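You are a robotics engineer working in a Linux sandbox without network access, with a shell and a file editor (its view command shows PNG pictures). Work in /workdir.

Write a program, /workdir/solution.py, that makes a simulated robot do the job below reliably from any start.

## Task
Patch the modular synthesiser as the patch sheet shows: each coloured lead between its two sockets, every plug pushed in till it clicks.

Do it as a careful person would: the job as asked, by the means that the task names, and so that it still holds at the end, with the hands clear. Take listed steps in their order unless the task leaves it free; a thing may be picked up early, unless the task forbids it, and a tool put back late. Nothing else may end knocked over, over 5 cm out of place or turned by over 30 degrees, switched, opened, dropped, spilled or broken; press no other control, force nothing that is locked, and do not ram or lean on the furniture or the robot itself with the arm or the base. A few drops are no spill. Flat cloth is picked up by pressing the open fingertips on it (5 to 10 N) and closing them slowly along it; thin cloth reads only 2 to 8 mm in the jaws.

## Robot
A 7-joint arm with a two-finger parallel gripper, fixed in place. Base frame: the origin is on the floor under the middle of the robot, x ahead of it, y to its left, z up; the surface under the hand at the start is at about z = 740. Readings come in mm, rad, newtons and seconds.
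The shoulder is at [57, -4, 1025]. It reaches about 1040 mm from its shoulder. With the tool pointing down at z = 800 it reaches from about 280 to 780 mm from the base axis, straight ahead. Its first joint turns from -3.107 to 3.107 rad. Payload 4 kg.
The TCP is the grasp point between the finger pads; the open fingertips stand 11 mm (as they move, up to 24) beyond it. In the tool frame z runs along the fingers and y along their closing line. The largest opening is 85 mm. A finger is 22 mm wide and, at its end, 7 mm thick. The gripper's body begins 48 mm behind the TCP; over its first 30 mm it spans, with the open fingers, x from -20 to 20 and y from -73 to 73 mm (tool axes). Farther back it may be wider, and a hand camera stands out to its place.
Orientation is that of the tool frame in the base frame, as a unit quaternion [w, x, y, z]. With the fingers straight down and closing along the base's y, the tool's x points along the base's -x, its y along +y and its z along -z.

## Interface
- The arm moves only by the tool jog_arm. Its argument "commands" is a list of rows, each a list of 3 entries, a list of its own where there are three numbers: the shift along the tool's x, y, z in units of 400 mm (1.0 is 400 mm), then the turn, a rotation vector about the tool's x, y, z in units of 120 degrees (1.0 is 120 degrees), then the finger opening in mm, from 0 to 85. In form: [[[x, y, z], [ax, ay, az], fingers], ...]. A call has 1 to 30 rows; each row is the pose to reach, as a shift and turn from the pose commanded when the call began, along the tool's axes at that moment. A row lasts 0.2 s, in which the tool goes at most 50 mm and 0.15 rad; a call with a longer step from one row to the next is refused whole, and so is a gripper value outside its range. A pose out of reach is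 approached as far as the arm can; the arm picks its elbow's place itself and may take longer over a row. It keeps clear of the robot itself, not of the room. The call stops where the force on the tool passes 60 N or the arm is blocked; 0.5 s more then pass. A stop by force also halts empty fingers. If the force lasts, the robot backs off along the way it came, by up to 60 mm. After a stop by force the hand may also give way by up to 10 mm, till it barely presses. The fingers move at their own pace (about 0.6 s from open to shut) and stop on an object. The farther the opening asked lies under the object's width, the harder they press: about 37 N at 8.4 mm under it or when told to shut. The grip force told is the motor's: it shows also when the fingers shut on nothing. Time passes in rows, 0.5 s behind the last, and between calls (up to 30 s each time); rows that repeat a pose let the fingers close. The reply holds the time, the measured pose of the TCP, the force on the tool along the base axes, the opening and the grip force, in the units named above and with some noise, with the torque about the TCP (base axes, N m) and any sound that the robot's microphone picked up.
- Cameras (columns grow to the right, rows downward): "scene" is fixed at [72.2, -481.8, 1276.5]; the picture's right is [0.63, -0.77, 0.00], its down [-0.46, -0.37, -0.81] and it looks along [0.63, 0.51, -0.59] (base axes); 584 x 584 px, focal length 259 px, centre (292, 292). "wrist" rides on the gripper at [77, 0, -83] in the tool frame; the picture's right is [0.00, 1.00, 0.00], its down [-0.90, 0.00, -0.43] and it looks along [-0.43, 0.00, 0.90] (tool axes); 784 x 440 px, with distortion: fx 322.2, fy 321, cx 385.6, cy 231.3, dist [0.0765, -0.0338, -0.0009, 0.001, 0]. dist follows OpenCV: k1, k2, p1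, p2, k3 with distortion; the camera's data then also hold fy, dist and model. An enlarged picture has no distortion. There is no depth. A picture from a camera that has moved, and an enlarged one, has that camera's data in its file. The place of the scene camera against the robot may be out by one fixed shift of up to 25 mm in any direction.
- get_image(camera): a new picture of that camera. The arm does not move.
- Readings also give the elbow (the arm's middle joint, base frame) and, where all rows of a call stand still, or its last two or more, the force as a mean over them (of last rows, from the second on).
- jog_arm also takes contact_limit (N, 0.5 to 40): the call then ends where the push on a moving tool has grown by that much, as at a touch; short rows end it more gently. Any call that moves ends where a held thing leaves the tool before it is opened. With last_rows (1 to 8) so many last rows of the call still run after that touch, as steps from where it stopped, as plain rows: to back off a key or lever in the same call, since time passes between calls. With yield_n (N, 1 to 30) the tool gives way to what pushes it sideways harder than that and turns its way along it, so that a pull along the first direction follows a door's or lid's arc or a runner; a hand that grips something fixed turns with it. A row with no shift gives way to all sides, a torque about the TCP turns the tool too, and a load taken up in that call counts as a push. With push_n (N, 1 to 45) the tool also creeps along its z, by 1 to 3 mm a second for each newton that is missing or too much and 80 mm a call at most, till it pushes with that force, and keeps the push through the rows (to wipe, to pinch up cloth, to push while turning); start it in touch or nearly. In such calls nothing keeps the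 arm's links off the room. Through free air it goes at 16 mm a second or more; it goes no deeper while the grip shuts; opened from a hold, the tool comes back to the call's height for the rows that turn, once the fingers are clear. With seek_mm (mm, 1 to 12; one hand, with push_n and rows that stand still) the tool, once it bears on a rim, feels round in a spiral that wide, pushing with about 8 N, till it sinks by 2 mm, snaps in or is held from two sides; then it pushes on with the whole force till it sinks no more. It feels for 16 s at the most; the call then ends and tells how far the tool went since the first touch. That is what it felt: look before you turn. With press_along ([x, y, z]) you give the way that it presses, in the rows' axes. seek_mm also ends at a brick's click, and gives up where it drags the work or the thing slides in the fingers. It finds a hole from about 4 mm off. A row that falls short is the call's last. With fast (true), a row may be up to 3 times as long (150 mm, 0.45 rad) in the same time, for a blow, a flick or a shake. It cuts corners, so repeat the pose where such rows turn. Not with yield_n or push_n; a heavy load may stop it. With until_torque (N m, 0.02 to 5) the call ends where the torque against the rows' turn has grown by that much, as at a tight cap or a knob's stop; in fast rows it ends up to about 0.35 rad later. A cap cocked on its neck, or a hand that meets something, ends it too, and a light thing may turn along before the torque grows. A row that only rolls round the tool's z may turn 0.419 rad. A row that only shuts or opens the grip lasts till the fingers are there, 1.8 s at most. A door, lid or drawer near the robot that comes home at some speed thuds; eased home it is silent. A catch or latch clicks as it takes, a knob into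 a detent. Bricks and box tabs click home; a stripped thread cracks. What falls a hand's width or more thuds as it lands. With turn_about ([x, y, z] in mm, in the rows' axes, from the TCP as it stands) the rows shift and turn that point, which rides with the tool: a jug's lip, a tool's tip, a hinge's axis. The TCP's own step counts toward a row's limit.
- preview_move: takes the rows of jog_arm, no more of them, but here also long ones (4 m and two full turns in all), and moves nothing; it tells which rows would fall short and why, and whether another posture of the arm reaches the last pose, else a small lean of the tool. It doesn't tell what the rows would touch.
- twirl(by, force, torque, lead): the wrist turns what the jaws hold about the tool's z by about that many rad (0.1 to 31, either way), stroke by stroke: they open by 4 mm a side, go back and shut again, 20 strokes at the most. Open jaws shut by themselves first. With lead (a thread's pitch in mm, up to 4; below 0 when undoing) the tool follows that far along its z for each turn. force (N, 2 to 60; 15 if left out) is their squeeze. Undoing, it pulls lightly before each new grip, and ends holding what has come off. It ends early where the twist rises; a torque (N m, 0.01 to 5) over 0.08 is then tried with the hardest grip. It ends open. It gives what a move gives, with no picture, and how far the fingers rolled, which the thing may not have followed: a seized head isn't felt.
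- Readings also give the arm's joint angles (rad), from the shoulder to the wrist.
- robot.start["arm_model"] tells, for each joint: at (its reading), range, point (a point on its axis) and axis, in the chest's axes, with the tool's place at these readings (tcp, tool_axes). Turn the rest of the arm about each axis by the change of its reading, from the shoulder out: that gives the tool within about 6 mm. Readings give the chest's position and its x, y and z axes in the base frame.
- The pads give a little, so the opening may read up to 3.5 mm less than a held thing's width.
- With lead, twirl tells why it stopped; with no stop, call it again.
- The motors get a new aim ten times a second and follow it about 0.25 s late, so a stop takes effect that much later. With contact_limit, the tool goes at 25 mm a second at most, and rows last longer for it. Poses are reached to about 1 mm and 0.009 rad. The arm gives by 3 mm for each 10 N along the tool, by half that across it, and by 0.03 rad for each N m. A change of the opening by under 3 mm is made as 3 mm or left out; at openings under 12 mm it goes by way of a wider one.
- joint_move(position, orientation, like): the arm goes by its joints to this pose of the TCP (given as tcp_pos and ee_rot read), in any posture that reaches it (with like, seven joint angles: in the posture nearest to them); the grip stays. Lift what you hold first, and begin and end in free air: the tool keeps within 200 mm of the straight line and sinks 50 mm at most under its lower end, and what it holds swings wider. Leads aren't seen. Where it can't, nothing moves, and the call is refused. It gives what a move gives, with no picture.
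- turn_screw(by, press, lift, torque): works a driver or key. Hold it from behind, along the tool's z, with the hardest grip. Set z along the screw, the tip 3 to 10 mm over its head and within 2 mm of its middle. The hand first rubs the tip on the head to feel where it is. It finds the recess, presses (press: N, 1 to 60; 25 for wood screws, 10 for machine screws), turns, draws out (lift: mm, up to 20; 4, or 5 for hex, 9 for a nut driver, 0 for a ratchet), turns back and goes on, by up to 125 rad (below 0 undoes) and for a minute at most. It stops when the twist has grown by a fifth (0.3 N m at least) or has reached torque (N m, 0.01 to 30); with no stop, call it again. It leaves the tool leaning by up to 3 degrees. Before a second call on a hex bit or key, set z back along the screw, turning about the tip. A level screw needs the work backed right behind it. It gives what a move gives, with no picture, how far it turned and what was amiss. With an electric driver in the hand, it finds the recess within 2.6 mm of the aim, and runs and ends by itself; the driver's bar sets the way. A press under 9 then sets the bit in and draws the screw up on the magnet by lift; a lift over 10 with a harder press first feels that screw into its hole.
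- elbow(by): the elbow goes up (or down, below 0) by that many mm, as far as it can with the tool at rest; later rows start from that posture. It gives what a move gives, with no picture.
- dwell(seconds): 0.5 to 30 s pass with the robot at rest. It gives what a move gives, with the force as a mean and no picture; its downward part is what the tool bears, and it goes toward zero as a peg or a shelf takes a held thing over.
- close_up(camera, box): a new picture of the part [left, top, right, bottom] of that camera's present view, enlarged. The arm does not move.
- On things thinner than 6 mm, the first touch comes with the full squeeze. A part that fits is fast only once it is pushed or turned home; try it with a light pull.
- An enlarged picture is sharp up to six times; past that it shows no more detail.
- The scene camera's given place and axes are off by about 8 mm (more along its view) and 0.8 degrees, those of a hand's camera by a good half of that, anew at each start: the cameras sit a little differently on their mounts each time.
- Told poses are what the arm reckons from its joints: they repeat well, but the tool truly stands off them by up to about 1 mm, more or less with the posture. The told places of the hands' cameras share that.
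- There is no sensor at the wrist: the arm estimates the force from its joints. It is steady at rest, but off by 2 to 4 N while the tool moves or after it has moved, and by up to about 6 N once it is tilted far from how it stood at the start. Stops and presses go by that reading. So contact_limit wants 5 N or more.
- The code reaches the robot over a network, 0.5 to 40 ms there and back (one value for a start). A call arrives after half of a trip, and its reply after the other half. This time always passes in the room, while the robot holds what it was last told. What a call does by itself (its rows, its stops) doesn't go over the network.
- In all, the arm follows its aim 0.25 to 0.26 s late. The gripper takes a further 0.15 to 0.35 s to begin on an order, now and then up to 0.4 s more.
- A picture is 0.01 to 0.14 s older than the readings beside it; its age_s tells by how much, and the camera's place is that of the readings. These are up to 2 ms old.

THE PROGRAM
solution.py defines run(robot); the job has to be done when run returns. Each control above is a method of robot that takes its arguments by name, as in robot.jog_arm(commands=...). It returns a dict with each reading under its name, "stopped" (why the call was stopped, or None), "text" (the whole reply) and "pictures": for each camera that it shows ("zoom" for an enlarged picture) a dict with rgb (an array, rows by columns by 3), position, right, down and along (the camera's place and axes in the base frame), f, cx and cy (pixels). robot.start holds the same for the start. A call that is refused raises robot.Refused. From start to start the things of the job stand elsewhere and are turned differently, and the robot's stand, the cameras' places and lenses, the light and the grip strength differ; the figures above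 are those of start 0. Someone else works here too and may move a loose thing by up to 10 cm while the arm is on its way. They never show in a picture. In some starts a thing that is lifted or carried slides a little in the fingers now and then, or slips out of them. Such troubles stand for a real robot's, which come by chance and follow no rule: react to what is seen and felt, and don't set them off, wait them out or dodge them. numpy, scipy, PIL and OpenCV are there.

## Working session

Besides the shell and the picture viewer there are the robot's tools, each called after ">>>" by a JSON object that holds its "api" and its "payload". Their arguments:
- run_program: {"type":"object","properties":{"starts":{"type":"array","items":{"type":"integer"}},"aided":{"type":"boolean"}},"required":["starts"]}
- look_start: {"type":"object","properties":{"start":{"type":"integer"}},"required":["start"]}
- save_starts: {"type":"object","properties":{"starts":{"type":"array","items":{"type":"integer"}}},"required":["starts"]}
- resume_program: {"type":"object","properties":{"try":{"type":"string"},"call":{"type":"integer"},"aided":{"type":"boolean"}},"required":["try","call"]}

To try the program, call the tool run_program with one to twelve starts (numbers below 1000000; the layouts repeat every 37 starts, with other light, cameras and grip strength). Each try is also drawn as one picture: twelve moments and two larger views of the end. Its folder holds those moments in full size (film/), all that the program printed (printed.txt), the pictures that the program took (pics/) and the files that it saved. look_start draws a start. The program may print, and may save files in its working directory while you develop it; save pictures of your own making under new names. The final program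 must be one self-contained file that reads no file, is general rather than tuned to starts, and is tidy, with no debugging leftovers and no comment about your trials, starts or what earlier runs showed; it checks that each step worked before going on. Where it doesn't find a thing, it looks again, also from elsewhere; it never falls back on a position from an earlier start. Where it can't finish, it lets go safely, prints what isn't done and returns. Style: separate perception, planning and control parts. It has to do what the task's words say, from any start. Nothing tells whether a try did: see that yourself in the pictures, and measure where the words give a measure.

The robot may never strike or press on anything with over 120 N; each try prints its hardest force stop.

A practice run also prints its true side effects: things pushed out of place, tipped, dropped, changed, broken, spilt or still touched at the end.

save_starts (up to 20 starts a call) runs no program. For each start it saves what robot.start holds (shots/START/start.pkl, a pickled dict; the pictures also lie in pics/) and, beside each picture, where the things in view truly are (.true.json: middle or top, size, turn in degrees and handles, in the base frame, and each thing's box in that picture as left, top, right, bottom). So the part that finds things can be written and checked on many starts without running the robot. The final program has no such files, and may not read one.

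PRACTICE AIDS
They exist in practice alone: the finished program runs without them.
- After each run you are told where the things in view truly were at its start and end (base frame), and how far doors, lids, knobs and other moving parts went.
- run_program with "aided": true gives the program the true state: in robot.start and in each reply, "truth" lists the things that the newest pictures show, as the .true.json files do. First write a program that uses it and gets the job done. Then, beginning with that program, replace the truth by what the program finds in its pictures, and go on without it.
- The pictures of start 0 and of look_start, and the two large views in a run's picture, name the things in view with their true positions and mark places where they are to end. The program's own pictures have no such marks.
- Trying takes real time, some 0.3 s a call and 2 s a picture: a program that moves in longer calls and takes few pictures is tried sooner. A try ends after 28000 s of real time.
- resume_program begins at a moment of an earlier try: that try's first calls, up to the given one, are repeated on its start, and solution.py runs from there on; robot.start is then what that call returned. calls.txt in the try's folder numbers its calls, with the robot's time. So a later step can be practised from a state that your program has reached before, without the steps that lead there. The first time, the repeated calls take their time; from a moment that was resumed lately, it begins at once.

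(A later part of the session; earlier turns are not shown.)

```bash
cd /workdir/dev; cat src/50_kin.py src/55_paths.py
```

```text
# =============================================================================
# Planning: the arm
# =============================================================================

UPPER_ARM, FOREARM, HAND_LENGTH = 421.0, 314.4, 309.5
WRIST_NEAREST, WRIST_FARTHEST = 275.0, 722.0
MAST_PLACE, MAST_CLEARANCE = np.array([-58.0, 170.0]), 92.0
BACKGROUND_FRONT, BACKGROUND_HEIGHT = -250.0, 320.0
JOINT_ROOM = 0.45
ROW_TURN = 8.0


def block_corners(xs, ys, zs):
    return list(itertools.product(xs, ys, zs))


@functools.lru_cache(maxsize=None)
def hand_outline(opening):
    """Points on the outside of the hand and wrist, in tool axes."""
    outer = opening / 2 + FINGER_THICKNESS
    knuckle = 62 + opening * 0.14
    rim = [(42 * math.cos(a), 42 * math.sin(a), z)
           for a in np.arange(0, 6.28, 0.785) for z in (-100, -160, -230, -300, -350)]
    return np.array(
        block_corners((-11, 11), (-opening / 2 - 7, opening / 2 + 7), (FINGER_TIP,))
        + block_corners((-11, 11), (-outer, outer), (15, 0))
        + block_corners((-18, 18), (-outer - 14, outer + 14), (-15,))
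        + block_corners((-20, 20), (-knuckle, -30, 0, 30, knuckle), (-50, -75))
        + block_corners((-53, -30), (-16, 16), (-80, -120))
        + [(x, y, z) for x, z in ((63, -94), (87, -80), (98, -103)) for y in (-14, 14)]
        + block_corners((40, 76), (-46, 0, 46), (-140, -165)) + rim, float)


class Kinematics:
    """A model of the arm and of the way its controller follows a path."""

    def __init__(self, start):
        model = start["arm_model"]
        chest, chest_axes = np.array(start["chest position"]), np.array(start["chest axes"]).T
        self.rest = np.array(model["at"])
        self.points = np.array(model["point"]) @ chest_axes.T + chest
        self.joint_axes = np.array([unit(chest_axes @ axis) for axis in model["axis"]])
        self.tool_place = chest_axes @ model["tcp"] + chest
        u, _, vt = np.linalg.svd(chest_axes @ np.array(model["tool_axes"]).T)
        self.tool_axes = u @ vt
        self.shoulder = np.array([*self.points[0, :2], self.points[1, 2]])
        self.limits = np.array(model["range"]) + (0.05, -0.05)
        self.limits[3, 0] = 0.25

    def forward(self, joints):
        """The tool's place and axes, the Jacobian (per metre), and a point of each joint."""
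        turn, shift = np.eye(3), np.zeros(3)
        points, axes = np.empty((7, 3)), np.empty((7, 3))
        for i, (point, axis) in enumerate(zip(self.points, self.joint_axes)):
            points[i], axes[i] = turn @ point + shift, turn @ axis
            turn = turn @ turn_matrix(axis * (joints[i] - self.rest[i]))
            shift = points[i] - turn @ point
        place = turn @ self.tool_place + shift
        return place, turn @ self.tool_axes, np.vstack([np.cross(axes, place - points).T / 1000, axes.T]), points

    def step(self, joints, pose):
        """The joints after a short move to the pose, the elbow giving way to the mast; None where it falls short."""
        joints = self._solve(joints, pose)
        if joints is None or self.clear_of_itself(joints):
            return joints
        return next(filter(self.clear_of_itself, self._swung(joints, pose, 0.2)), None)

    def _swung(self, joints, pose, angle):
        """The postures in that pose with the elbow swung a little either way."""
        swing = angle * np.linalg.svd(self.forward(joints)[2])[2][-1]
        trials = [self._solve(np.clip(joints + way * swing, *self.limits.T), pose) for way in (1, -1)]
        return [trial for trial in trials if trial is not None]

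    def _solve(self, joints, pose):
        target_axes = pose.axes
        for _ in range(8):
            place, axes, jacobian, _ = self.forward(joints)
            error = np.concatenate([(pose.place - place) / 1000, cv2.Rodrigues(target_axes @ axes.T)[0].ravel()])
            if np.linalg.norm(error[:3]) < 0.001 and np.linalg.norm(error[3:]) < 0.005:
                return joints
            change = self._damped(jacobian, error)
            allowed = np.clip(joints + change, *self.limits.T) - joints
            stuck = np.abs(allowed - change) > 1e-9
            if stuck.any():
                change = allowed
                change[~stuck] = self._damped(jacobian[:, ~stuck], error - jacobian[:, stuck] @ allowed[stuck])
            joints = np.clip(joints + np.clip(change, -0.25, 0.25), *self.limits.T)
        return None

    @staticmethod
    def _damped(jacobian, error):
        return jacobian.T @ np.linalg.solve(jacobian @ jacobian.T + 1e-4 * np.eye(6), error)

    def clearances(self, joints):
        """By how much the arm keeps clear of the mast, the hand of the shoulder, and the elbow of the desk."""
        place, _, _, points = self.forward(joints)
        shares = np.linspace(0, 1, 7)[:, None]
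        links = [a + (b - a) * shares for a, b in ((points[1], points[3]), (points[3], points[5]), (points[5], place))]
        return (np.linalg.norm(np.vstack(links)[:, :2] - MAST_PLACE, axis=1).min() - MAST_CLEARANCE,
                np.linalg.norm((links[2] - self.shoulder)[:, :2], axis=1).min() - 150,
                points[3, 2] - NOMINAL_DESK_Z - 280)

    def clear_of_itself(self, joints):
        return min(self.clearances(joints)) > 0

    def follow(self, joints, poses):
        """The joints at the end of a row of nearby poses, or None."""
        for pose in poses:
            joints = self.step(joints, pose)
            if joints is None:
                return None
        return joints

    def upright(self, bearing, roll):
        """A pose high over the desk with the elbow up and the fingers down, and its joint angles."""
        joints = np.radians([min(bearing, 85), 12, 0, 88, 0, 80, roll])
        return Pose.from_axes(*self.forward(joints)[:2]), joints

    def postures(self, pose):
        """The joint angles in which the arm reaches the pose from upright, turning its wrist either way."""
        bearing = self.bearing(pose.place)
        turn = wrap(pose.azimuth - bearing)
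        found = []
        for roll in (turn + 180, turn - 180):
            if abs(roll) < 240 and not self.overreach(pose):
                start, joints = self.upright(bearing, np.clip(roll, -150, 150))
                found.append(self.follow(joints, resampled([start, pose.turned_near(start.azimuth)], 60)))
        return [self.eased(joints, pose) for joints in found if joints is not None]

    def strain(self, joints):
        """How near the joints are to their limits and the arm to the mast, and how far the elbow is swung aside."""
        room = np.minimum(joints - self.limits[:, 0], self.limits[:, 1] - joints)
        return (np.sum(np.maximum(JOINT_ROOM - room, 0) ** 2) + 0.01 * joints[2] ** 2
                + (max(0.0, 30 - self.clearances(joints)[0]) / 100) ** 2)

    def eased(self, joints, pose):
        """The posture with the elbow swung to where there is the least strain."""
        for _ in range(12):
            best = min([joints, *filter(self.clear_of_itself, self._swung(joints, pose, 0.12))], key=self.strain)
            if best is joints:
                break
            joints = best
        return joints

    def bearing(self, point):
        return azimuth_of(point - self.shoulder)

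    def overreach(self, pose):
        """Positive where the pose is too far out for the arm, negative where too near, else zero."""
        fingers = pose.axes[:, 2]
        wrist = pose.place - fingers * HAND_LENGTH - self.shoulder
        span = np.linalg.norm(wrist)
        if span > WRIST_FARTHEST:
            return 1
        if span < WRIST_NEAREST or np.linalg.norm(wrist[:2]) < 170:
            return -1
        droop = math.acos((span ** 2 + FOREARM ** 2 - UPPER_ARM ** 2) / (2 * span * FOREARM))
        forearm = direction(azimuth_of(wrist), math.degrees(math.asin(wrist[2] / span) - droop))
        return int(forearm @ fingers < math.cos(self.limits[5, 1] - 0.04))

    def leaning_out(self, pose):
        """The pose with the fingers pointing outward, the more the farther it is from the shoulder."""
        angle = np.interp(np.linalg.norm((pose.place - self.shoulder)[:2]), (330, 630), (0, 32))
        turn = math.radians(pose.azimuth - self.bearing(pose.place))
        return replace(pose, tilt=angle * math.cos(turn), lean=-angle * math.sin(turn))

    def within_reach(self, pose):
        """The pose, moved level toward or away from the shoulder until it is in reach."""
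        outward = heading(self.bearing(pose.place))
        side = self.overreach(pose)
        if not side:
            return pose
        short, enough = 0.0, 8.0
        while enough < 400 and self.overreach(pose.shifted(-side * enough * outward)) == side:
            short, enough = enough, enough * 1.5
        for _ in range(5):
            middle = (short + enough) / 2
            if self.overreach(pose.shifted(-side * middle * outward)) == side:
                short = middle
            else:
                enough = middle
        return pose.shifted(-side * enough * outward)


def clears_things(pose, opening, synth, margin=3.0):
    """Whether the hand keeps clear of the desk, the case and the things behind it."""
    points = pose.to_base(hand_outline(opening))
    _, front, height = synth.desk_coordinates(points).T
    return (synth.case_distance(points).min() > margin and height.min() > min(margin, 0) - 0.5
            and np.all((front > BACKGROUND_FRONT) | (height > BACKGROUND_HEIGHT)))


def row_count(first, second, stride):
    turn = np.linalg.norm([second.azimuth - first.azimuth, second.tilt - first.tilt, second.lean - first.lean])
    return max(np.linalg.norm(second.place - first.place) / stride, turn / ROW_TURN)


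def resampled(corners, stride):
    """Evenly spaced poses through the corners, without the first one."""
    marks = np.cumsum([0] + [row_count(a, b, stride) + 1e-6 for a, b in zip(corners, corners[1:])])
    poses = []
    for mark in np.linspace(0, marks[-1], math.ceil(marks[-1]) + 1)[1:]:
        i = min(np.searchsorted(marks, mark), len(corners) - 1)
        poses.append(corners[i - 1].blend(corners[i], (mark - marks[i - 1]) / (marks[i] - marks[i - 1])))
    return poses


def smoothed(start, poses, length):
    """A running mean over the poses; one as long as a hanging plug's swing keeps it still."""
    table = np.array([[*p.place, p.azimuth, p.tilt, p.lean]
                      for p in [start] * (length - 1) + poses + poses[-1:] * (length - 1)])
    means = np.lib.stride_tricks.sliding_window_view(table, length, axis=0).mean(axis=-1)
    return [Pose(row[:3], *row[3:]) for row in means]




# =============================================================================
# Planning: poses and paths
# =============================================================================

GRASP_OPENING = 24.0
TRAVEL_HEIGHT = 215.0
CARRY_HEIGHT = 173.0
STANDOFF = PIN_LENGTH + 32.0

# Where a plug is looked at from on the way down to it, as (aside, over the grasp).
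CLOSE_LOOKS = ((45.0, 125.0), (-20.0, 85.0))

# A free plug hangs so far behind the held one, and its tip so much lower than the cord is long.
HANG_BEHIND, HANG_EXTRA = 75.0, 58.0
HANG_CLEARANCE = 105.0
LANE_FRONT = 100.0

# The aims that hop one end of the case backward, as (inward, share of the way back, up).
HOP = ((0, 0, 14), (2, 0, 25), (3, 0, 29), (3.5, 0.1, 29), (4, 0.4, 29), (4, 0.78, 29), (4, 1, 28),
       (4, 1, 22), (2, 1, 13), (1, 1, 5), (1, 1, 0))


def viewpoint(target, azimuth, tilt, distance):
    """The pose in which the camera has the target in the middle of its picture."""
    pose = Pose(np.zeros(3), azimuth, tilt)
    return pose.shifted(target - direction(azimuth, tilt + CAMERA_LEAN - 95) * distance - pose.to_base(CAMERA_PLACE))


def reachable_viewpoint(kinematics, desk_z, target, azimuth, tilt, distance):
    """A pose near that viewpoint that the arm reaches, and its postures."""
    changes = grid((0, -12, 12, -25, 25, -45), (0, -10, 10, -20))
    for more_azimuth, more_tilt in sorted(changes, key=lambda change: np.abs(change).sum()):
        pose = viewpoint(target, azimuth + more_azimuth, tilt + more_tilt, distance)
        pose = kinematics.within_reach(pose.at_height(max(pose.place[2], desk_z + TRAVEL_HEIGHT)))
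        postures = kinematics.postures(pose)
        if postures:
            return pose, postures
    return None, []


def grasp_pose(plug, tilt, flipped, desk_z):
    """The pose with the fingertips astride a plug on the desk.

    The camera is on the cord's side (flipped: on the pin's), and the fingers tilt away from it.
    """
    pose = Pose(np.zeros(3), plug.azimuth + 180 * flipped, tilt + (-plug.pitch if flipped else plug.pitch))
    lowest = max(desk_z + 1.3, plug.place[2] - 8)
    tips = plug.point(17.5) * (1, 1, 0) + UP * (lowest + FINGER_HALF_WIDTH * abs(math.sin(math.radians(pose.tilt))))
    return pose.shifted(tips - pose.to_base((0, 0, FINGER_TIP)))


def holding(grip, goal):
    """The pose that brings a plug, held as the grip says in tool axes, to the goal."""
    x, _, z = grip.axis
    if x < 0:
        pose = Pose(np.zeros(3), goal.azimuth, math.degrees(math.atan2(z, -x)) + goal.pitch)
    else:
        pose = Pose(np.zeros(3), goal.azimuth + 180, math.degrees(math.atan2(-z, x)) - goal.pitch)
    return pose.shifted(goal.place - pose.to_base(grip.place))


def inserting_pose(kinematics, synth, grip, number, gap):
    """The pose that holds a plug so far from home before its socket, aslant where the arm needs it; or None."""
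    tip = synth.socket(number) - synth.inward * (gap - PIN_LENGTH)
    for slant in (-1.5, 3, -6, 7):
        axis = direction(synth.azimuth, PANEL_SLOPE - 90 + slant)
        pose = holding(grip, Plug(grip.colour, tip - axis * (PIN_LENGTH + GRIP_POINT), axis))
        if (not kinematics.overreach(pose) and not kinematics.overreach(pose.shifted(synth.inward * (gap + 6)))
                and clears_things(pose.shifted(synth.inward * (gap - 12)), PLUG_WIDTH, synth, 0.0)):
            return pose
    return None


def overhead(kinematics, pose, desk_z):
    """A pose above that one, from which the arm may go elsewhere by its joints."""
    return kinematics.within_reach(kinematics.leaning_out(pose.at_height(desk_z + TRAVEL_HEIGHT)))


def close_looks(kinematics, grasp, synth):
    """The poses from which a plug is looked at on the way down to it, the first one away from the case."""
    left = heading(grasp.azimuth + 90)
    away = max((left, -left), key=lambda way: synth.case_distance(grasp.place + way * 20))
    return [kinematics.within_reach(grasp.shifted(away * aside + UP * height)) for aside, height in CLOSE_LOOKS]


def ways_in(kinematics, grasp, synth):
    """The poses in which the fingers may come down, on a plug or before or behind it, to slide along it then."""
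    poses = [grasp.shifted(heading(grasp.azimuth) * shift) for shift in (12, -12, 24, -24, 36)]
    return [grasp] + [pose for pose in poses
                      if clears_things(pose, GRASP_OPENING, synth) and not kinematics.overreach(pose)]


def finger_ways(grasp, desk_z):
    """The points through which the fingertips come down to a grasp, as a grid of places by heights."""
    across = GRASP_OPENING / 2 + np.array([0.0, 3, 6, 9])
    tips = grasp.to_base(grid(np.arange(-12, 13, 3), (*across, *-across), (FINGER_TIP,)))
    return tips[:, None] * (1, 1, 0) + np.outer(desk_z + np.arange(3, 70, 3), UP)


@dataclass(frozen=True)
class Move:
    """One plug's way to a socket, or to a better place on the desk.

    With a draw, the plug first goes there, to pull its cord out from under the case.  With a park, the
    whole lead is lifted and its other plug, the twin, is laid down there.  The hand turns by the turn.
    """
    plug: Plug
    tilt: float
    flipped: bool
    goal: Plug
    turn: float
    socket: int = None
    twin: Plug = None
    park: np.ndarray = None
    draw: np.ndarray = None
    posture: np.ndarray = None

    def grasp(self, desk_z):
        return grasp_pose(self.plug, self.tilt, self.flipped, desk_z)

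    def stages(self, synth, kinematics, start, grip):
        """The corners of the path from just over the grasp, by the names of its stages."""
        def raised(pose, height):
            return kinematics.within_reach(pose.at_height(synth.desk_z + height))

        def aloft(spot, clearance):
            place = spot * (1, 1, 0) + heading(end.azimuth) * HANG_BEHIND
            place[2] = synth.desk_z + clearance + CORD_LENGTH[self.plug.colour] + HANG_EXTRA
            return kinematics.within_reach(kinematics.leaning_out(Pose(place, end.azimuth)))

        end = holding(grip, self.goal).turned_near(start.azimuth + self.turn)
        if self.socket is None:
            low = [raised(start, 52), raised(end, 52)]
            clear = all(clears_things(pose, PLUG_WIDTH, synth, 5.0) for pose in resampled(low, 25))
            return {"shift": low if clear else [raised(start, CARRY_HEIGHT), raised(end, CARRY_HEIGHT)],
                    "lower": [end]}
        stages = {}
        if self.draw is not None:
            far = kinematics.leaning_out(replace(start, place=self.draw)).blend(replace(start, place=self.draw), 0.5)
            stages["draw"] = [raised(start, 55), kinematics.within_reach(far)]
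            start = stages["draw"][-1]
        over_start = raised(kinematics.leaning_out(start), CARRY_HEIGHT)
        over_end = raised(end, CARRY_HEIGHT)
        if self.park is None:
            return {**stages, "lift": [over_start, over_end], "approach": [end]}
        spots = hanging_route(synth, self.twin.point(BOOT_END), self.park)
        touch = aloft(self.park, -12)
        drop = over_end.place[2] - touch.place[2]
        return {**stages,
                "lift": [over_start, aloft(spots[0], 45)],
                "cross": [aloft(spot, HANG_CLEARANCE) for spot in spots],
                "lay": [touch.blend(over_end, share).at_height(touch.place[2] + drop * share ** 1.5)
                        for share in np.linspace(0, 1, 7)],
                "approach": [end]}


def hanging_route(synth, first, last):
    """The places over which a hanging plug goes, in front of the case rather than over it."""
    line = np.linspace(first, last, 30) * (1, 1, 0) + UP * synth.desk_z
    if synth.case_distance(line[5:]).min() > 45:
        return [first, last]
    right = synth.desk_coordinates(first)[0]
    return [first, synth.on_desk((np.clip(right, -CASE_HALF_WIDTH - 60, CASE_HALF_WIDTH + 60), LANE_FRONT, 0)), last]


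def fine_path(kinematics, start, corners, stride):
    """Evenly spaced poses from the start through the corners, all within reach."""
    return [kinematics.within_reach(pose) for pose in resampled([start, *corners], stride)]


def passable(kinematics, synth, joints, path):
    """Whether the arm gets along the path from that posture, with the hand clear of things."""
    return (all(clears_things(pose, PLUG_WIDTH, synth, 1.0) for pose in path)
            and kinematics.follow(joints, path) is not None)


def rehearsed(move, synth, kinematics):
    """The move with a posture in which the arm gets through it, or None; a hanging lead may turn either way."""
    grasp = move.grasp(synth.desk_z)
    grip = move.plug.in_tool(grasp)
    entry = overhead(kinematics, grasp, synth.desk_z)
    turns = [move.turn] + ([] if move.park is None else [move.turn - math.copysign(360, move.turn)])
    postures = sorted(kinematics.postures(entry), key=kinematics.strain)
    for turn, posture in itertools.product(turns, postures):
        trial = replace(move, turn=turn, posture=posture)
        stages = trial.stages(synth, kinematics, grasp, grip)
        corners = [*close_looks(kinematics, grasp, synth), grasp, *itertools.chain(*stages.values())]
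        path = fine_path(kinematics, entry, corners, 40)
        if move.socket:
            path += resampled([path[-1], path[-1].shifted(synth.inward * STANDOFF)], 40)
        if passable(kinematics, synth, posture, path):
            return trial
    return None


def approach_from_above(kinematics, desk_z, poses):
    """A pose over the first of these and a posture in it from which the arm gets through them, or None."""
    entry = overhead(kinematics, poses[0], desk_z)
    if not any(kinematics.overreach(pose) for pose in poses):
        for posture in sorted(kinematics.postures(entry), key=kinematics.strain):
            if kinematics.follow(posture, fine_path(kinematics, entry, poses, 40)) is not None:
                return entry, posture
    return None


def cheek_grasps(synth, side):
    """The poses with the fingertips astride the top of that wooden cheek, the best first."""
    top = synth.on_desk((side * (CASE_HALF_WIDTH - CHEEK_WIDTH / 2), -66, CASE_HEIGHT))
    for tilt, way in grid((0, 9, 16), (1, -1)):
        pose = Pose(np.zeros(3), synth.azimuth + 90 * (1 - way), tilt * way)
        corner = FINGER_HALF_WIDTH * math.sin(math.radians(tilt))
        yield pose.shifted(top + UP * corner - pose.to_base((0, 0, FINGER_TIP)))


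def hop_path(synth, side, grasp, length):
    """The aims that lift that end of the case a little, swing it back about the far feet, and set it down."""
    return [replace(grasp.shifted(synth.desk_axes @ (-side * inward, -share * length, up)),
                    azimuth=grasp.azimuth + side * math.degrees(share * length / (CASE_HALF_WIDTH + FOOT_ASIDE)))
            for inward, share, up in HOP]
```

```bash
cd /workdir/dev; cat src/60_choice.py src/70_arm.py
```

```text
# =============================================================================
# Planning: which plug goes where next
# =============================================================================

INSERTING_TILTS = (18.0, 22.0, 14.0, 27.0)
SHIFTING_TILTS = (0.0, 14.0, -14.0, 26.0, -26.0, -38.0, 38.0, -50.0)
LOOP_FRONT = 185.0
SHIFT_COST, BEND_COST = 3.5, 4.0

# A cord springs back towards its bend.  A twin that touches down so much nearer to the first socket than
# the cord is long comes to rest so far aside of that socket, turned so far from the sockets' way.
PARK_SLACK, TWIN_ASIDE, TWIN_TURN = 100.0, 185.0, 66.0

# Places beside a plug, as (behind the shoulder, aside): between the jaws, under the fingers, and the room
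# that a laid plug wants.
JAW_PRINT = grid(np.arange(6, 33, 2), (-12, -10, -8, 8, 10, 12))
FINGER_PRINT = grid(np.arange(6, 37, 2), (-25, -22, -19, -16, -13, -10, 10, 13, 16, 19, 22, 25))
PLUG_ROOM = grid(np.arange(-40, 71, 4), np.arange(-36, 37, 4))


def beside(plug, pattern):
    return plug.point(pattern[:, 0]) + heading(plug.azimuth + 90) * pattern[:, 1:]


def cheapest(options, most=None):
    """The (cost, option) pairs whose cost is finite, the cheapest first."""
    return sorted((option for option in options if option[0] < math.inf), key=lambda option: option[0])[:most]


@dataclass(frozen=True)
class Parking:
    """A way to begin a lead: its first socket, and the side, place and room for the twin."""
    socket: int
    side: int
    spot: np.ndarray
    room: np.ndarray


class History:
    """What has been tried: the plugs whose move failed, the shifts of each lead, and the parkings by socket and side."""

    def __init__(self):
        self.failures = []
        self.shifts = collections.Counter()
        self.parks = collections.Counter()


def bend_side(plug, twin):
    """The side (1 right, -1 left) to which the cord bends, as seen along the plug."""
    return math.copysign(1, (twin.place - plug.place) @ heading(plug.azimuth - 90))


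class Planner:
    """Chooses the next move in a scene. Costs are in no unit; 1 is a small drawback."""

    def __init__(self, scene, patch, kinematics, history):
        self.scene, self.synth = scene, scene.synth
        self.patch = patch
        self.kinematics = kinematics
        self.history = history
        self.waiting = frozenset(colour for colour in patch if len(self.free_sockets(colour)) == 2)
        for name in ("inserting_tilts", "parkings", "lead_cost", "first_cost", "order_cost"):
            setattr(self, name, functools.lru_cache(maxsize=None)(getattr(self, name)))

    def free_sockets(self, colour):
        return [number for number in self.patch[colour] if number not in self.scene.seated]

    def pairs(self, colour):
        """Each loose plug of that lead, with the other one (or itself, where there is none)."""
        plugs = self.scene.loose[colour]
        return list(zip(plugs, plugs[::-1]))

    # ---- single plugs

    def can_grasp(self, plug, tilt, flipped=False, margin=5.0):
        pose = grasp_pose(plug, tilt, flipped, self.synth.desk_z)
        return (not self.kinematics.overreach(pose) and not self.kinematics.overreach(pose.shifted(UP * 30))
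                and clears_things(pose, GRASP_OPENING, self.synth, margin))

    def inserting_tilts(self, colour, number):
        """The tilts with which a plug may be taken off the desk for that socket, with some reach to spare."""
        def reaches(tilt):
            grip = level.in_tool(grasp_pose(level, tilt, False, 0))
            return not any(self.kinematics.overreach(holding(grip, self.synth.plug_at(number, colour, gap)))
                           for gap in (-12, STANDOFF))

        level = lying_plug(colour, np.zeros(3), 0, 0)
        return sorted(filter(reaches, INSERTING_TILTS), key=lambda tilt: not reaches(tilt - 3))

    def grasping_tilts(self, plug, number):
        return [tilt for tilt in self.inserting_tilts(plug.colour, number) if self.can_grasp(plug, tilt)]

    def last_moves(self, plug, number):
        """The moves of a lead's second plug to its socket, turning it so that the cord does not wind round it."""
        first = next(other for other in self.patch[plug.colour] if other != number)
        side = math.copysign(90, self.synth.desk_coordinates(plug.place)[0] - RINGS[first - 1, 0])
        turn = side + wrap(self.synth.azimuth - plug.azimuth - side)
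        goal = self.synth.plug_at(number, plug.colour, STANDOFF)
        return [Move(plug, tilt, False, goal, turn, number) for tilt in self.grasping_tilts(plug, number)[:3]]

    def gets_home(self, plug, number):
        return any(rehearsed(move, self.synth, self.kinematics) for move in self.last_moves(plug, number)[:2])

    def lying_there(self, colour, waiting):
        """The other leads that lie as they were seen, once only these are still waiting."""
        return [other for other in self.patch if other != colour and (other in waiting or other not in self.waiting)]

    def grasp_cost(self, plug, waiting):
        """For what lies between the jaws and under the fingers."""
        others = self.lying_there(plug.colour, waiting)
        points = beside(plug, FINGER_PRINT)
        return (0.5 * max(0.0, BODY_RADIUS + 1 - self.scene.plug_distance(points, [plug]))
                + 20 * self.scene.covered(points, others).mean()
                + 30 * self.scene.covered(beside(plug, JAW_PRINT), others).mean())

    def resting_cost(self, plug, number):
        """For a plug that is to be laid there and picked up again for that socket, other leads apart."""
        ends = plug.point([-PIN_LENGTH, BOOT_END])
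        edge, case = self.scene.edge_margin(ends).min(), self.synth.case_distance(ends).min()
        if edge < 10 or case < 25:
            return math.inf
        strays = [lying_plug(plug.colour, plug.place + heading(way) * 25, plug.azimuth + turn, self.synth.desk_z)
                  for way, turn in ((0, 20), (90, -20), (180, -20), (270, 20))]
        awkward = sum(not self.grasping_tilts(stray, number) for stray in strays)
        return max(0.0, 55 - edge) / 10 + max(0.0, 55 - case) / 15 + 1.2 * awkward

    def crowding_cost(self, colour, room, waiting):
        """For laying a plug in that room, among leads of which these are still on the desk and the rest fitted."""
        right, front, _ = self.synth.desk_coordinates(room).T
        cost = 25 * self.scene.covered(room, self.lying_there(colour, waiting)).mean()
        for other in set(self.patch) - {colour} - waiting:
            low, high = sorted(RINGS[np.array(self.patch[other]) - 1, 0])
            cost += 12 * np.mean((right > low - 15) & (right < high + 15) & (front < LOOP_FRONT))
        return cost

    def laying_cost(self, plug, number):
        return self.resting_cost(plug, number) + self.crowding_cost(plug.colour, beside(plug, PLUG_ROOM), self.waiting)

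    # ---- the order of the leads

    def parkings(self, colour):
        """The ways to lay that lead's twin, with their costs."""
        synth, options = self.synth, []
        for (first, second), side in itertools.product(itertools.permutations(self.patch[colour]), (1, -1)):
            right = RINGS[first - 1, 0]
            touch = right + side * (CORD_LENGTH[colour] - PARK_SLACK)
            front = np.clip(self.scene.edge_margin(synth.on_desk((touch, 0, 0))) - 75, 50, 100)
            twin = lying_plug(colour, synth.on_desk((right + side * TWIN_ASIDE, 42 + 0.75 * front, 0)),
                              synth.azimuth - side * TWIN_TURN, synth.desk_z)
            room = synth.on_desk(grid(np.linspace(right + side * (TWIN_ASIDE - 65), touch + side * 15, 40),
                                      front + np.arange(-30, 61, 4), (0,)))
            cost = (min(self.resting_cost(twin, second), 12.0) + 2.5 * (not self.gets_home(twin, second))
                    + 3.0 * (side * (second - first) < 0) + 6.0 * self.history.parks[first, side])
            options.append((cost, Parking(first, side, synth.on_desk((touch, front, 0)), room)))
        return options

    def parking_costs(self, colour, bend, waiting):
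        """The ways to lay the twin among those leads; it lies best on the side to which the cord bends."""
        return [(cost + self.crowding_cost(colour, parking.room, waiting) + BEND_COST * (parking.side != bend), parking)
                for cost, parking in self.parkings(colour)]

    def lead_cost(self, colour, other):
        """For fitting a lead while the other is on the desk: for lifting it from under that, or burying that."""
        low, high = sorted(RINGS[np.array(self.patch[colour]) - 1, 0])
        loop = self.synth.on_desk(grid(np.arange(low - 15, high + 16, 3), np.arange(30, LOOP_FRONT, 3), (0,)))
        return min(self.scene.covered(loop, [other]).sum() / 25, 6.0) + 8.0 * self.scene.lies_under(colour, other)

    def first_cost(self, colour, waiting):
        """The cost of fitting the waiting leads, this one first and the rest in their best order."""
        rest = waiting - {colour}
        own = min((cost + self.grasp_cost(plug, rest) + SHIFT_COST * (not self.grasping_tilts(plug, parking.socket))
                   for plug, twin in self.pairs(colour)
                   for cost, parking in self.parking_costs(colour, bend_side(plug, twin), rest)), default=0.0)
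        return own + sum(self.lead_cost(colour, other) for other in rest) + self.order_cost(rest)

    def order_cost(self, waiting):
        return min((self.first_cost(colour, waiting) for colour in waiting), default=0.0)

    def lead_order(self):
        """The leads that are not yet fitted: those that are begun, then the rest by their cost."""
        begun = [colour for colour in self.patch if len(self.free_sockets(colour)) == 1]
        failed = [plug.colour for plug in self.history.failures[-4:]]
        return begun + sorted(self.waiting, key=lambda colour: (
            self.first_cost(colour, self.waiting) + 3.0 * max(0, failed.count(colour) - 1), colour))

    # ---- moves

    def draws(self, twin):
        """The places, the best first, to which a plug may be drawn to get its cord out from under the case."""
        entries = self.scene.entries(twin.colour)
        if not entries:
            return [None]
        middle = np.mean(entries, axis=0)
        core = np.clip(middle, (70 - CASE_HALF_WIDTH, 70 - CASE_BACK, 0), (CASE_HALF_WIDTH - 70, CASE_FRONT - 70, 0))
        outward = azimuth_of(self.synth.desk_axes @ (middle - core))
        return [twin.point(BOOT_END) + heading(outward + turn) * CORD_LENGTH[twin.colour] * share + UP * 110
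                for share, turn in ((0.8, 0), (0.8, -25), (0.8, 25), (0.55, 0))]

    def first_moves(self, plug, twin, bend):
        """The moves that begin a lead with that plug, with their costs."""
        turn, draws = wrap(self.synth.azimuth - plug.azimuth), self.draws(twin)
        for cost, parking in self.parking_costs(plug.colour, bend, self.waiting):
            goal = self.synth.plug_at(parking.socket, plug.colour, STANDOFF)
            for (i, tilt), (j, draw) in itertools.product(enumerate(self.grasping_tilts(plug, parking.socket)[:2]),
                                                          enumerate(draws)):
                yield cost + 0.5 * (i + j), Move(plug, tilt, False, goal, turn, parking.socket, twin, parking.spot, draw)

    def inserting_moves(self, plug, twin, bend):
        """The moves of a plug straight to a socket, with their costs."""
        sockets = self.free_sockets(plug.colour)
        if len(sockets) == 2:
            return list(self.first_moves(plug, twin, bend))
        return [(0.3 * i + max(0.0, abs(move.turn) - 130) / 15, move)
                for i, move in enumerate(self.last_moves(plug, sockets[0]))]

    def moves_to(self, plug, goals):
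        """Moves of the plug to these (cost, goal) on the desk, with their costs."""
        number = self.free_sockets(plug.colour)[0]
        grasps = [(tilt, flipped) for tilt in SHIFTING_TILTS for flipped in (False, True)
                  if self.can_grasp(plug, tilt, flipped)]
        goals = [(cost, goal) for cost, goal in goals if grasps and self.scene.edge_margin(goal.place) > 30
                 and self.scene.plug_distance(goal.point([-PIN_LENGTH, 0, GRIP_POINT, BOOT_END]), [plug]) > 32]
        for cost, goal in cheapest((cost + self.laying_cost(goal, number), goal) for cost, goal in goals):
            usable = itertools.islice((grasp for grasp in grasps if self.can_grasp(goal, *grasp)), 3)
            yield [(cost + 0.5 * rank, Move(plug, tilt, flipped, goal, wrap(goal.azimuth - plug.azimuth)))
                   for rank, (tilt, flipped) in enumerate(usable)]

    def shifting_goals(self, plug):
        """Places near a plug at which it could be picked up for a socket, with their costs."""
        colour = plug.colour
        anchors = [self.synth.socket(number) for number in self.patch[colour] if number in self.scene.seated]
        for distance, way, turn in grid((60, 110, 160, 230), np.arange(0, 360, 30), (0, -40, 40, -80, 80)):
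            goal = lying_plug(colour, plug.place + heading(way) * distance, plug.azimuth + turn, self.synth.desk_z)
            tethered = all(np.linalg.norm(goal.point(BOOT_END) - anchor) < CORD_LENGTH[colour] - 60 for anchor in anchors)
            if tethered and self.can_grasp(goal, INSERTING_TILTS[1]):
                yield SHIFT_COST + 2.5 * self.history.shifts[colour] + (distance - 60) / 60 + abs(turn) / 50, goal

    def best_shift(self, plug, twin, bound):
        """The move to a better place that costs least with the move to a socket after it, if under the bound."""
        best, bend, found = (bound, None), bend_side(plug, twin), 0
        for moves in itertools.islice(self.moves_to(plug, self.shifting_goals(plug)), 50):
            if moves and moves[0][0] < best[0] and found < 6:
                goal = moves[0][1].goal
                sequel, _ = self.first_possible(self.inserting_moves(goal, twin, bend), best[0] - moves[0][0], 4)
                cost, move = self.first_possible(moves, best[0] - sequel)
                if move:
                    best, found = (cost + sequel, move), found + 1
        return best if best[1] else (math.inf, None)

    def tightening_move(self, colour, side):
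        """A move that draws a cord out from under the case or, if it lies round that foot, tight against the foot."""
        foot = self.synth.on_desk((side * FOOT_ASIDE, FOOT_FRONT, 0))
        wanted = self.scene.slack(colour, side) + 25
        moves = []
        for plug, twin in self.pairs(colour):
            way = azimuth_of(plug.place - foot)
            apart = math.copysign(1, wrap(way - azimuth_of(twin.place - foot)))
            length = np.linalg.norm((plug.place - foot)[:2])
            goals = [(swing / 25 + 8 * (1 - share) + self.grasp_cost(plug, self.waiting),
                      lying_plug(colour, foot + heading(way + apart * swing) * (length + wanted * share),
                                 way + apart * swing * turn, self.synth.desk_z))
                     for swing, share, turn in grid(np.arange(0, 91, 10), (1, 0.75, 0.5), (1, 0.5))]
            moves += itertools.chain(*itertools.islice(self.moves_to(plug, goals), 10))
        return self.first_possible(moves)[1]

    def first_possible(self, moves, bound=math.inf, most=24):
        """The cheapest of the moves under the bound that the arm gets through, with its cost."""
        for cost, move in cheapest(moves, most):
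            move = rehearsed(move, self.synth, self.kinematics) if cost < bound else None
            if move:
                return cost, move
        return math.inf, None

    def best_move(self, colour):
        """The best move of a plug of that lead, or None."""
        options = []
        for plug, twin in self.pairs(colour):
            failures = sum(np.linalg.norm(failed.place - plug.place) < 20 for failed in self.history.failures)
            own = self.grasp_cost(plug, self.waiting) + 2.0 * failures
            cost, move = self.first_possible(self.inserting_moves(plug, twin, bend_side(plug, twin)))
            options.append((own + cost + 2.0 * failures, move, own, plug, twin))
        best = min((option[:2] for option in options), key=lambda option: option[0], default=(math.inf, None))
        for _, _, own, plug, twin in options:
            if best[0] > own + SHIFT_COST:
                cost, shift = self.best_shift(plug, twin, best[0] - own)
                best = (own + cost, shift) if shift else best
        return best[1]

    def next_move(self):
        """The best move, or None."""
        return next(filter(None, map(self.best_move, self.lead_order())), None)

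    def laying_path(self, move, tilt, pose, joints):
        """The corners by which a plug that cannot be put in as it is held is laid down before the panel."""
        synth, colour = self.synth, move.plug.colour
        other = next(number for number in self.patch[colour] if number != move.socket)
        tether = synth.socket(other) if move.park is None else move.park
        goals = []
        for aside, front, turn in grid((0, -50, 50, -100, 100), (90, 115, 140), (0, -30, 30)):
            spot = synth.on_desk((RINGS[move.socket - 1, 0] + aside, front, 0))
            goal = lying_plug(colour, spot, synth.azimuth + turn, synth.desk_z)
            if 100 < np.linalg.norm(spot - tether) < CORD_LENGTH[colour] - 50:
                goals.append((self.laying_cost(goal, move.socket) + abs(aside) / 60 + abs(turn) / 40, goal))
        for (_, goal), more_tilt in itertools.product(cheapest(goals, 8), (0, 15, 30)):
            end = grasp_pose(goal, tilt + more_tilt, False, synth.desk_z).shifted(UP * 3).turned_near(pose.azimuth)
            corners = [self.kinematics.within_reach(corner.at_height(synth.desk_z + CARRY_HEIGHT))
                       for corner in (pose, end)] + [end]
            if not self.kinematics.overreach(end) and passable(
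                    self.kinematics, synth, joints, fine_path(self.kinematics, pose, corners, 40)[1:]):
                return corners
        return None


# =============================================================================
# Control: the arm
# =============================================================================

MOST_ROWS = 30
WIDE_OPEN = 85.0


class Setback(Exception):
    """A step did not work, and the job is taken up again from a new look."""


class Contact(Setback):
    """A move was stopped on its way."""


class Arm:
    """The robot's controls, in terms of poses."""

    def __init__(self, robot):
        self.robot = robot
        self.reading = robot.start
        self.opening = min(robot.start["width"], WIDE_OPEN)
        self.clicks = 0
        self.calibration = Calibration()
        self.kinematics = Kinematics(robot.start)

    @property
    def pose(self):
        w, x, y, z = self.reading["ee_rot"]
        return Pose.from_axes(self.reading["tcp_pos"], Rotation.from_quat([x, y, z, w]).as_matrix())

    @property
    def joints(self):
        return np.array(self.reading["joint angles"])

    @property
    def width(self):
        return self.reading["width"]

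    @property
    def holds_something(self):
        return self.opening == 0 and self.width > 2

    @property
    def holds_plug(self):
        return self.opening == 0 and PLUG_WIDTH - 3.0 < self.width < PLUG_WIDTH + 2.5

    def call(self, control, **arguments):
        try:
            reply = getattr(self.robot, control)(**arguments)
        except self.robot.Refused as refusal:
            raise Setback(f"{control} was refused: {refusal}") from refusal
        self.clicks += any(line.startswith("heard") and ("snap" in line or "click" in line)
                           for line in reply["text"].splitlines())
        return reply

    def jog(self, poses, **options):
        """One call through the poses; returns why it stopped, or None."""
        here = self.pose
        rows = [[(here.to_tool(pose.place) / 400).tolist(),
                 (turn_vector(here.axes.T @ pose.axes) / math.radians(120)).tolist(), self.opening]
                for pose in poses]
        self.reading = self.call("jog_arm", commands=rows, **options)
        return self.reading["stopped"]

    def follow(self, corners, stride=35.0, smoothing=2, **options):
        """Go through the corners, and raise a Setback where the last is not reached."""
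        poses = fine_path(self.kinematics, self.pose.turned_near(corners[0].azimuth), corners, stride)
        for part in np.array_split(np.arange(len(poses)), math.ceil(len(poses) / (MOST_ROWS - smoothing))):
            rows = smoothed(self.pose.turned_near(poses[part[0]].azimuth), [poses[i] for i in part], smoothing)
            self._arrive(rows, **options)

    def _arrive(self, rows, **options):
        """Run the rows, and make up for a small miss, such as a load that has gone leaves behind."""
        for _ in range(3):
            stopped = self.jog(rows + rows[-1:], **options)
            if stopped:
                raise Contact(stopped.split(";")[0])
            here = self.pose.turned_near(rows[-1].azimuth)
            miss = row_count(here, rows[-1], 16)
            if miss < 0.3:
                return
            if miss > 2 or np.linalg.norm(self.reading["ft_force"]) > 14:
                break
            rows = resampled([here, rows[-1]], 16)
        raise Setback("the arm fell short of a pose")

    def creep(self, corners, limit):
        """Go slowly through the corners, stopping at a push of that size."""
        self.follow(corners, stride=25.0, smoothing=1, contact_limit=limit)

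    def lower_to(self, pose, limit):
        """Go slowly down to the pose, or till something is touched; returns how far over it the tool ends."""
        near = [pose.shifted(UP * 8)] if self.pose.place[2] > pose.place[2] + 12 else []
        rows = resampled([self.pose.turned_near(pose.azimuth), *near], 25.0) if near else []
        rows += resampled([(rows or [self.pose.turned_near(pose.azimuth)])[-1], pose], 2.5)
        self.jog(rows + rows[-1:], contact_limit=limit)
        return self.pose.place[2] - pose.place[2]

    def swing_to(self, pose, joints):
        """Go by the joints to the pose, in that posture."""
        x, y, z, w = Rotation.from_matrix(pose.axes).as_quat()
        self.reading = self.call("joint_move", position=pose.place.tolist(), orientation=[w, x, y, z],
                                 like=joints.tolist())
        if self.reading["stopped"]:
            raise Contact(self.reading["stopped"])

    def set_opening(self, opening):
        if opening != self.opening:
            self.opening = opening
            self.jog([self.pose] * 2)

    def press(self, way, force, **options):
        """Push the tool that way with that force."""
        self.jog([self.pose] * 10, push_n=force, press_along=(way @ self.pose.axes).tolist(), **options)

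    def view(self):
        return View(self.call("get_image", camera="wrist")["pictures"]["wrist"], self.calibration)

    def close_view(self, point, zoom):
        """An enlarged picture about that point."""
        start = View(self.robot.start["pictures"]["wrist"], self.calibration)
        at_start = Pose.from_axes(self.kinematics.tool_place, self.kinematics.tool_axes)
        pixel = start.project(at_start.to_base(self.pose.to_tool(point)))
        half = start.size / (2 * zoom)
        middle = np.clip(pixel, half, start.size - half)
        box = [int(round(value)) for value in (*(middle - half), *(middle + half))]
        return View(self.call("close_up", camera="wrist", box=box)["pictures"]["zoom"], self.calibration)
```

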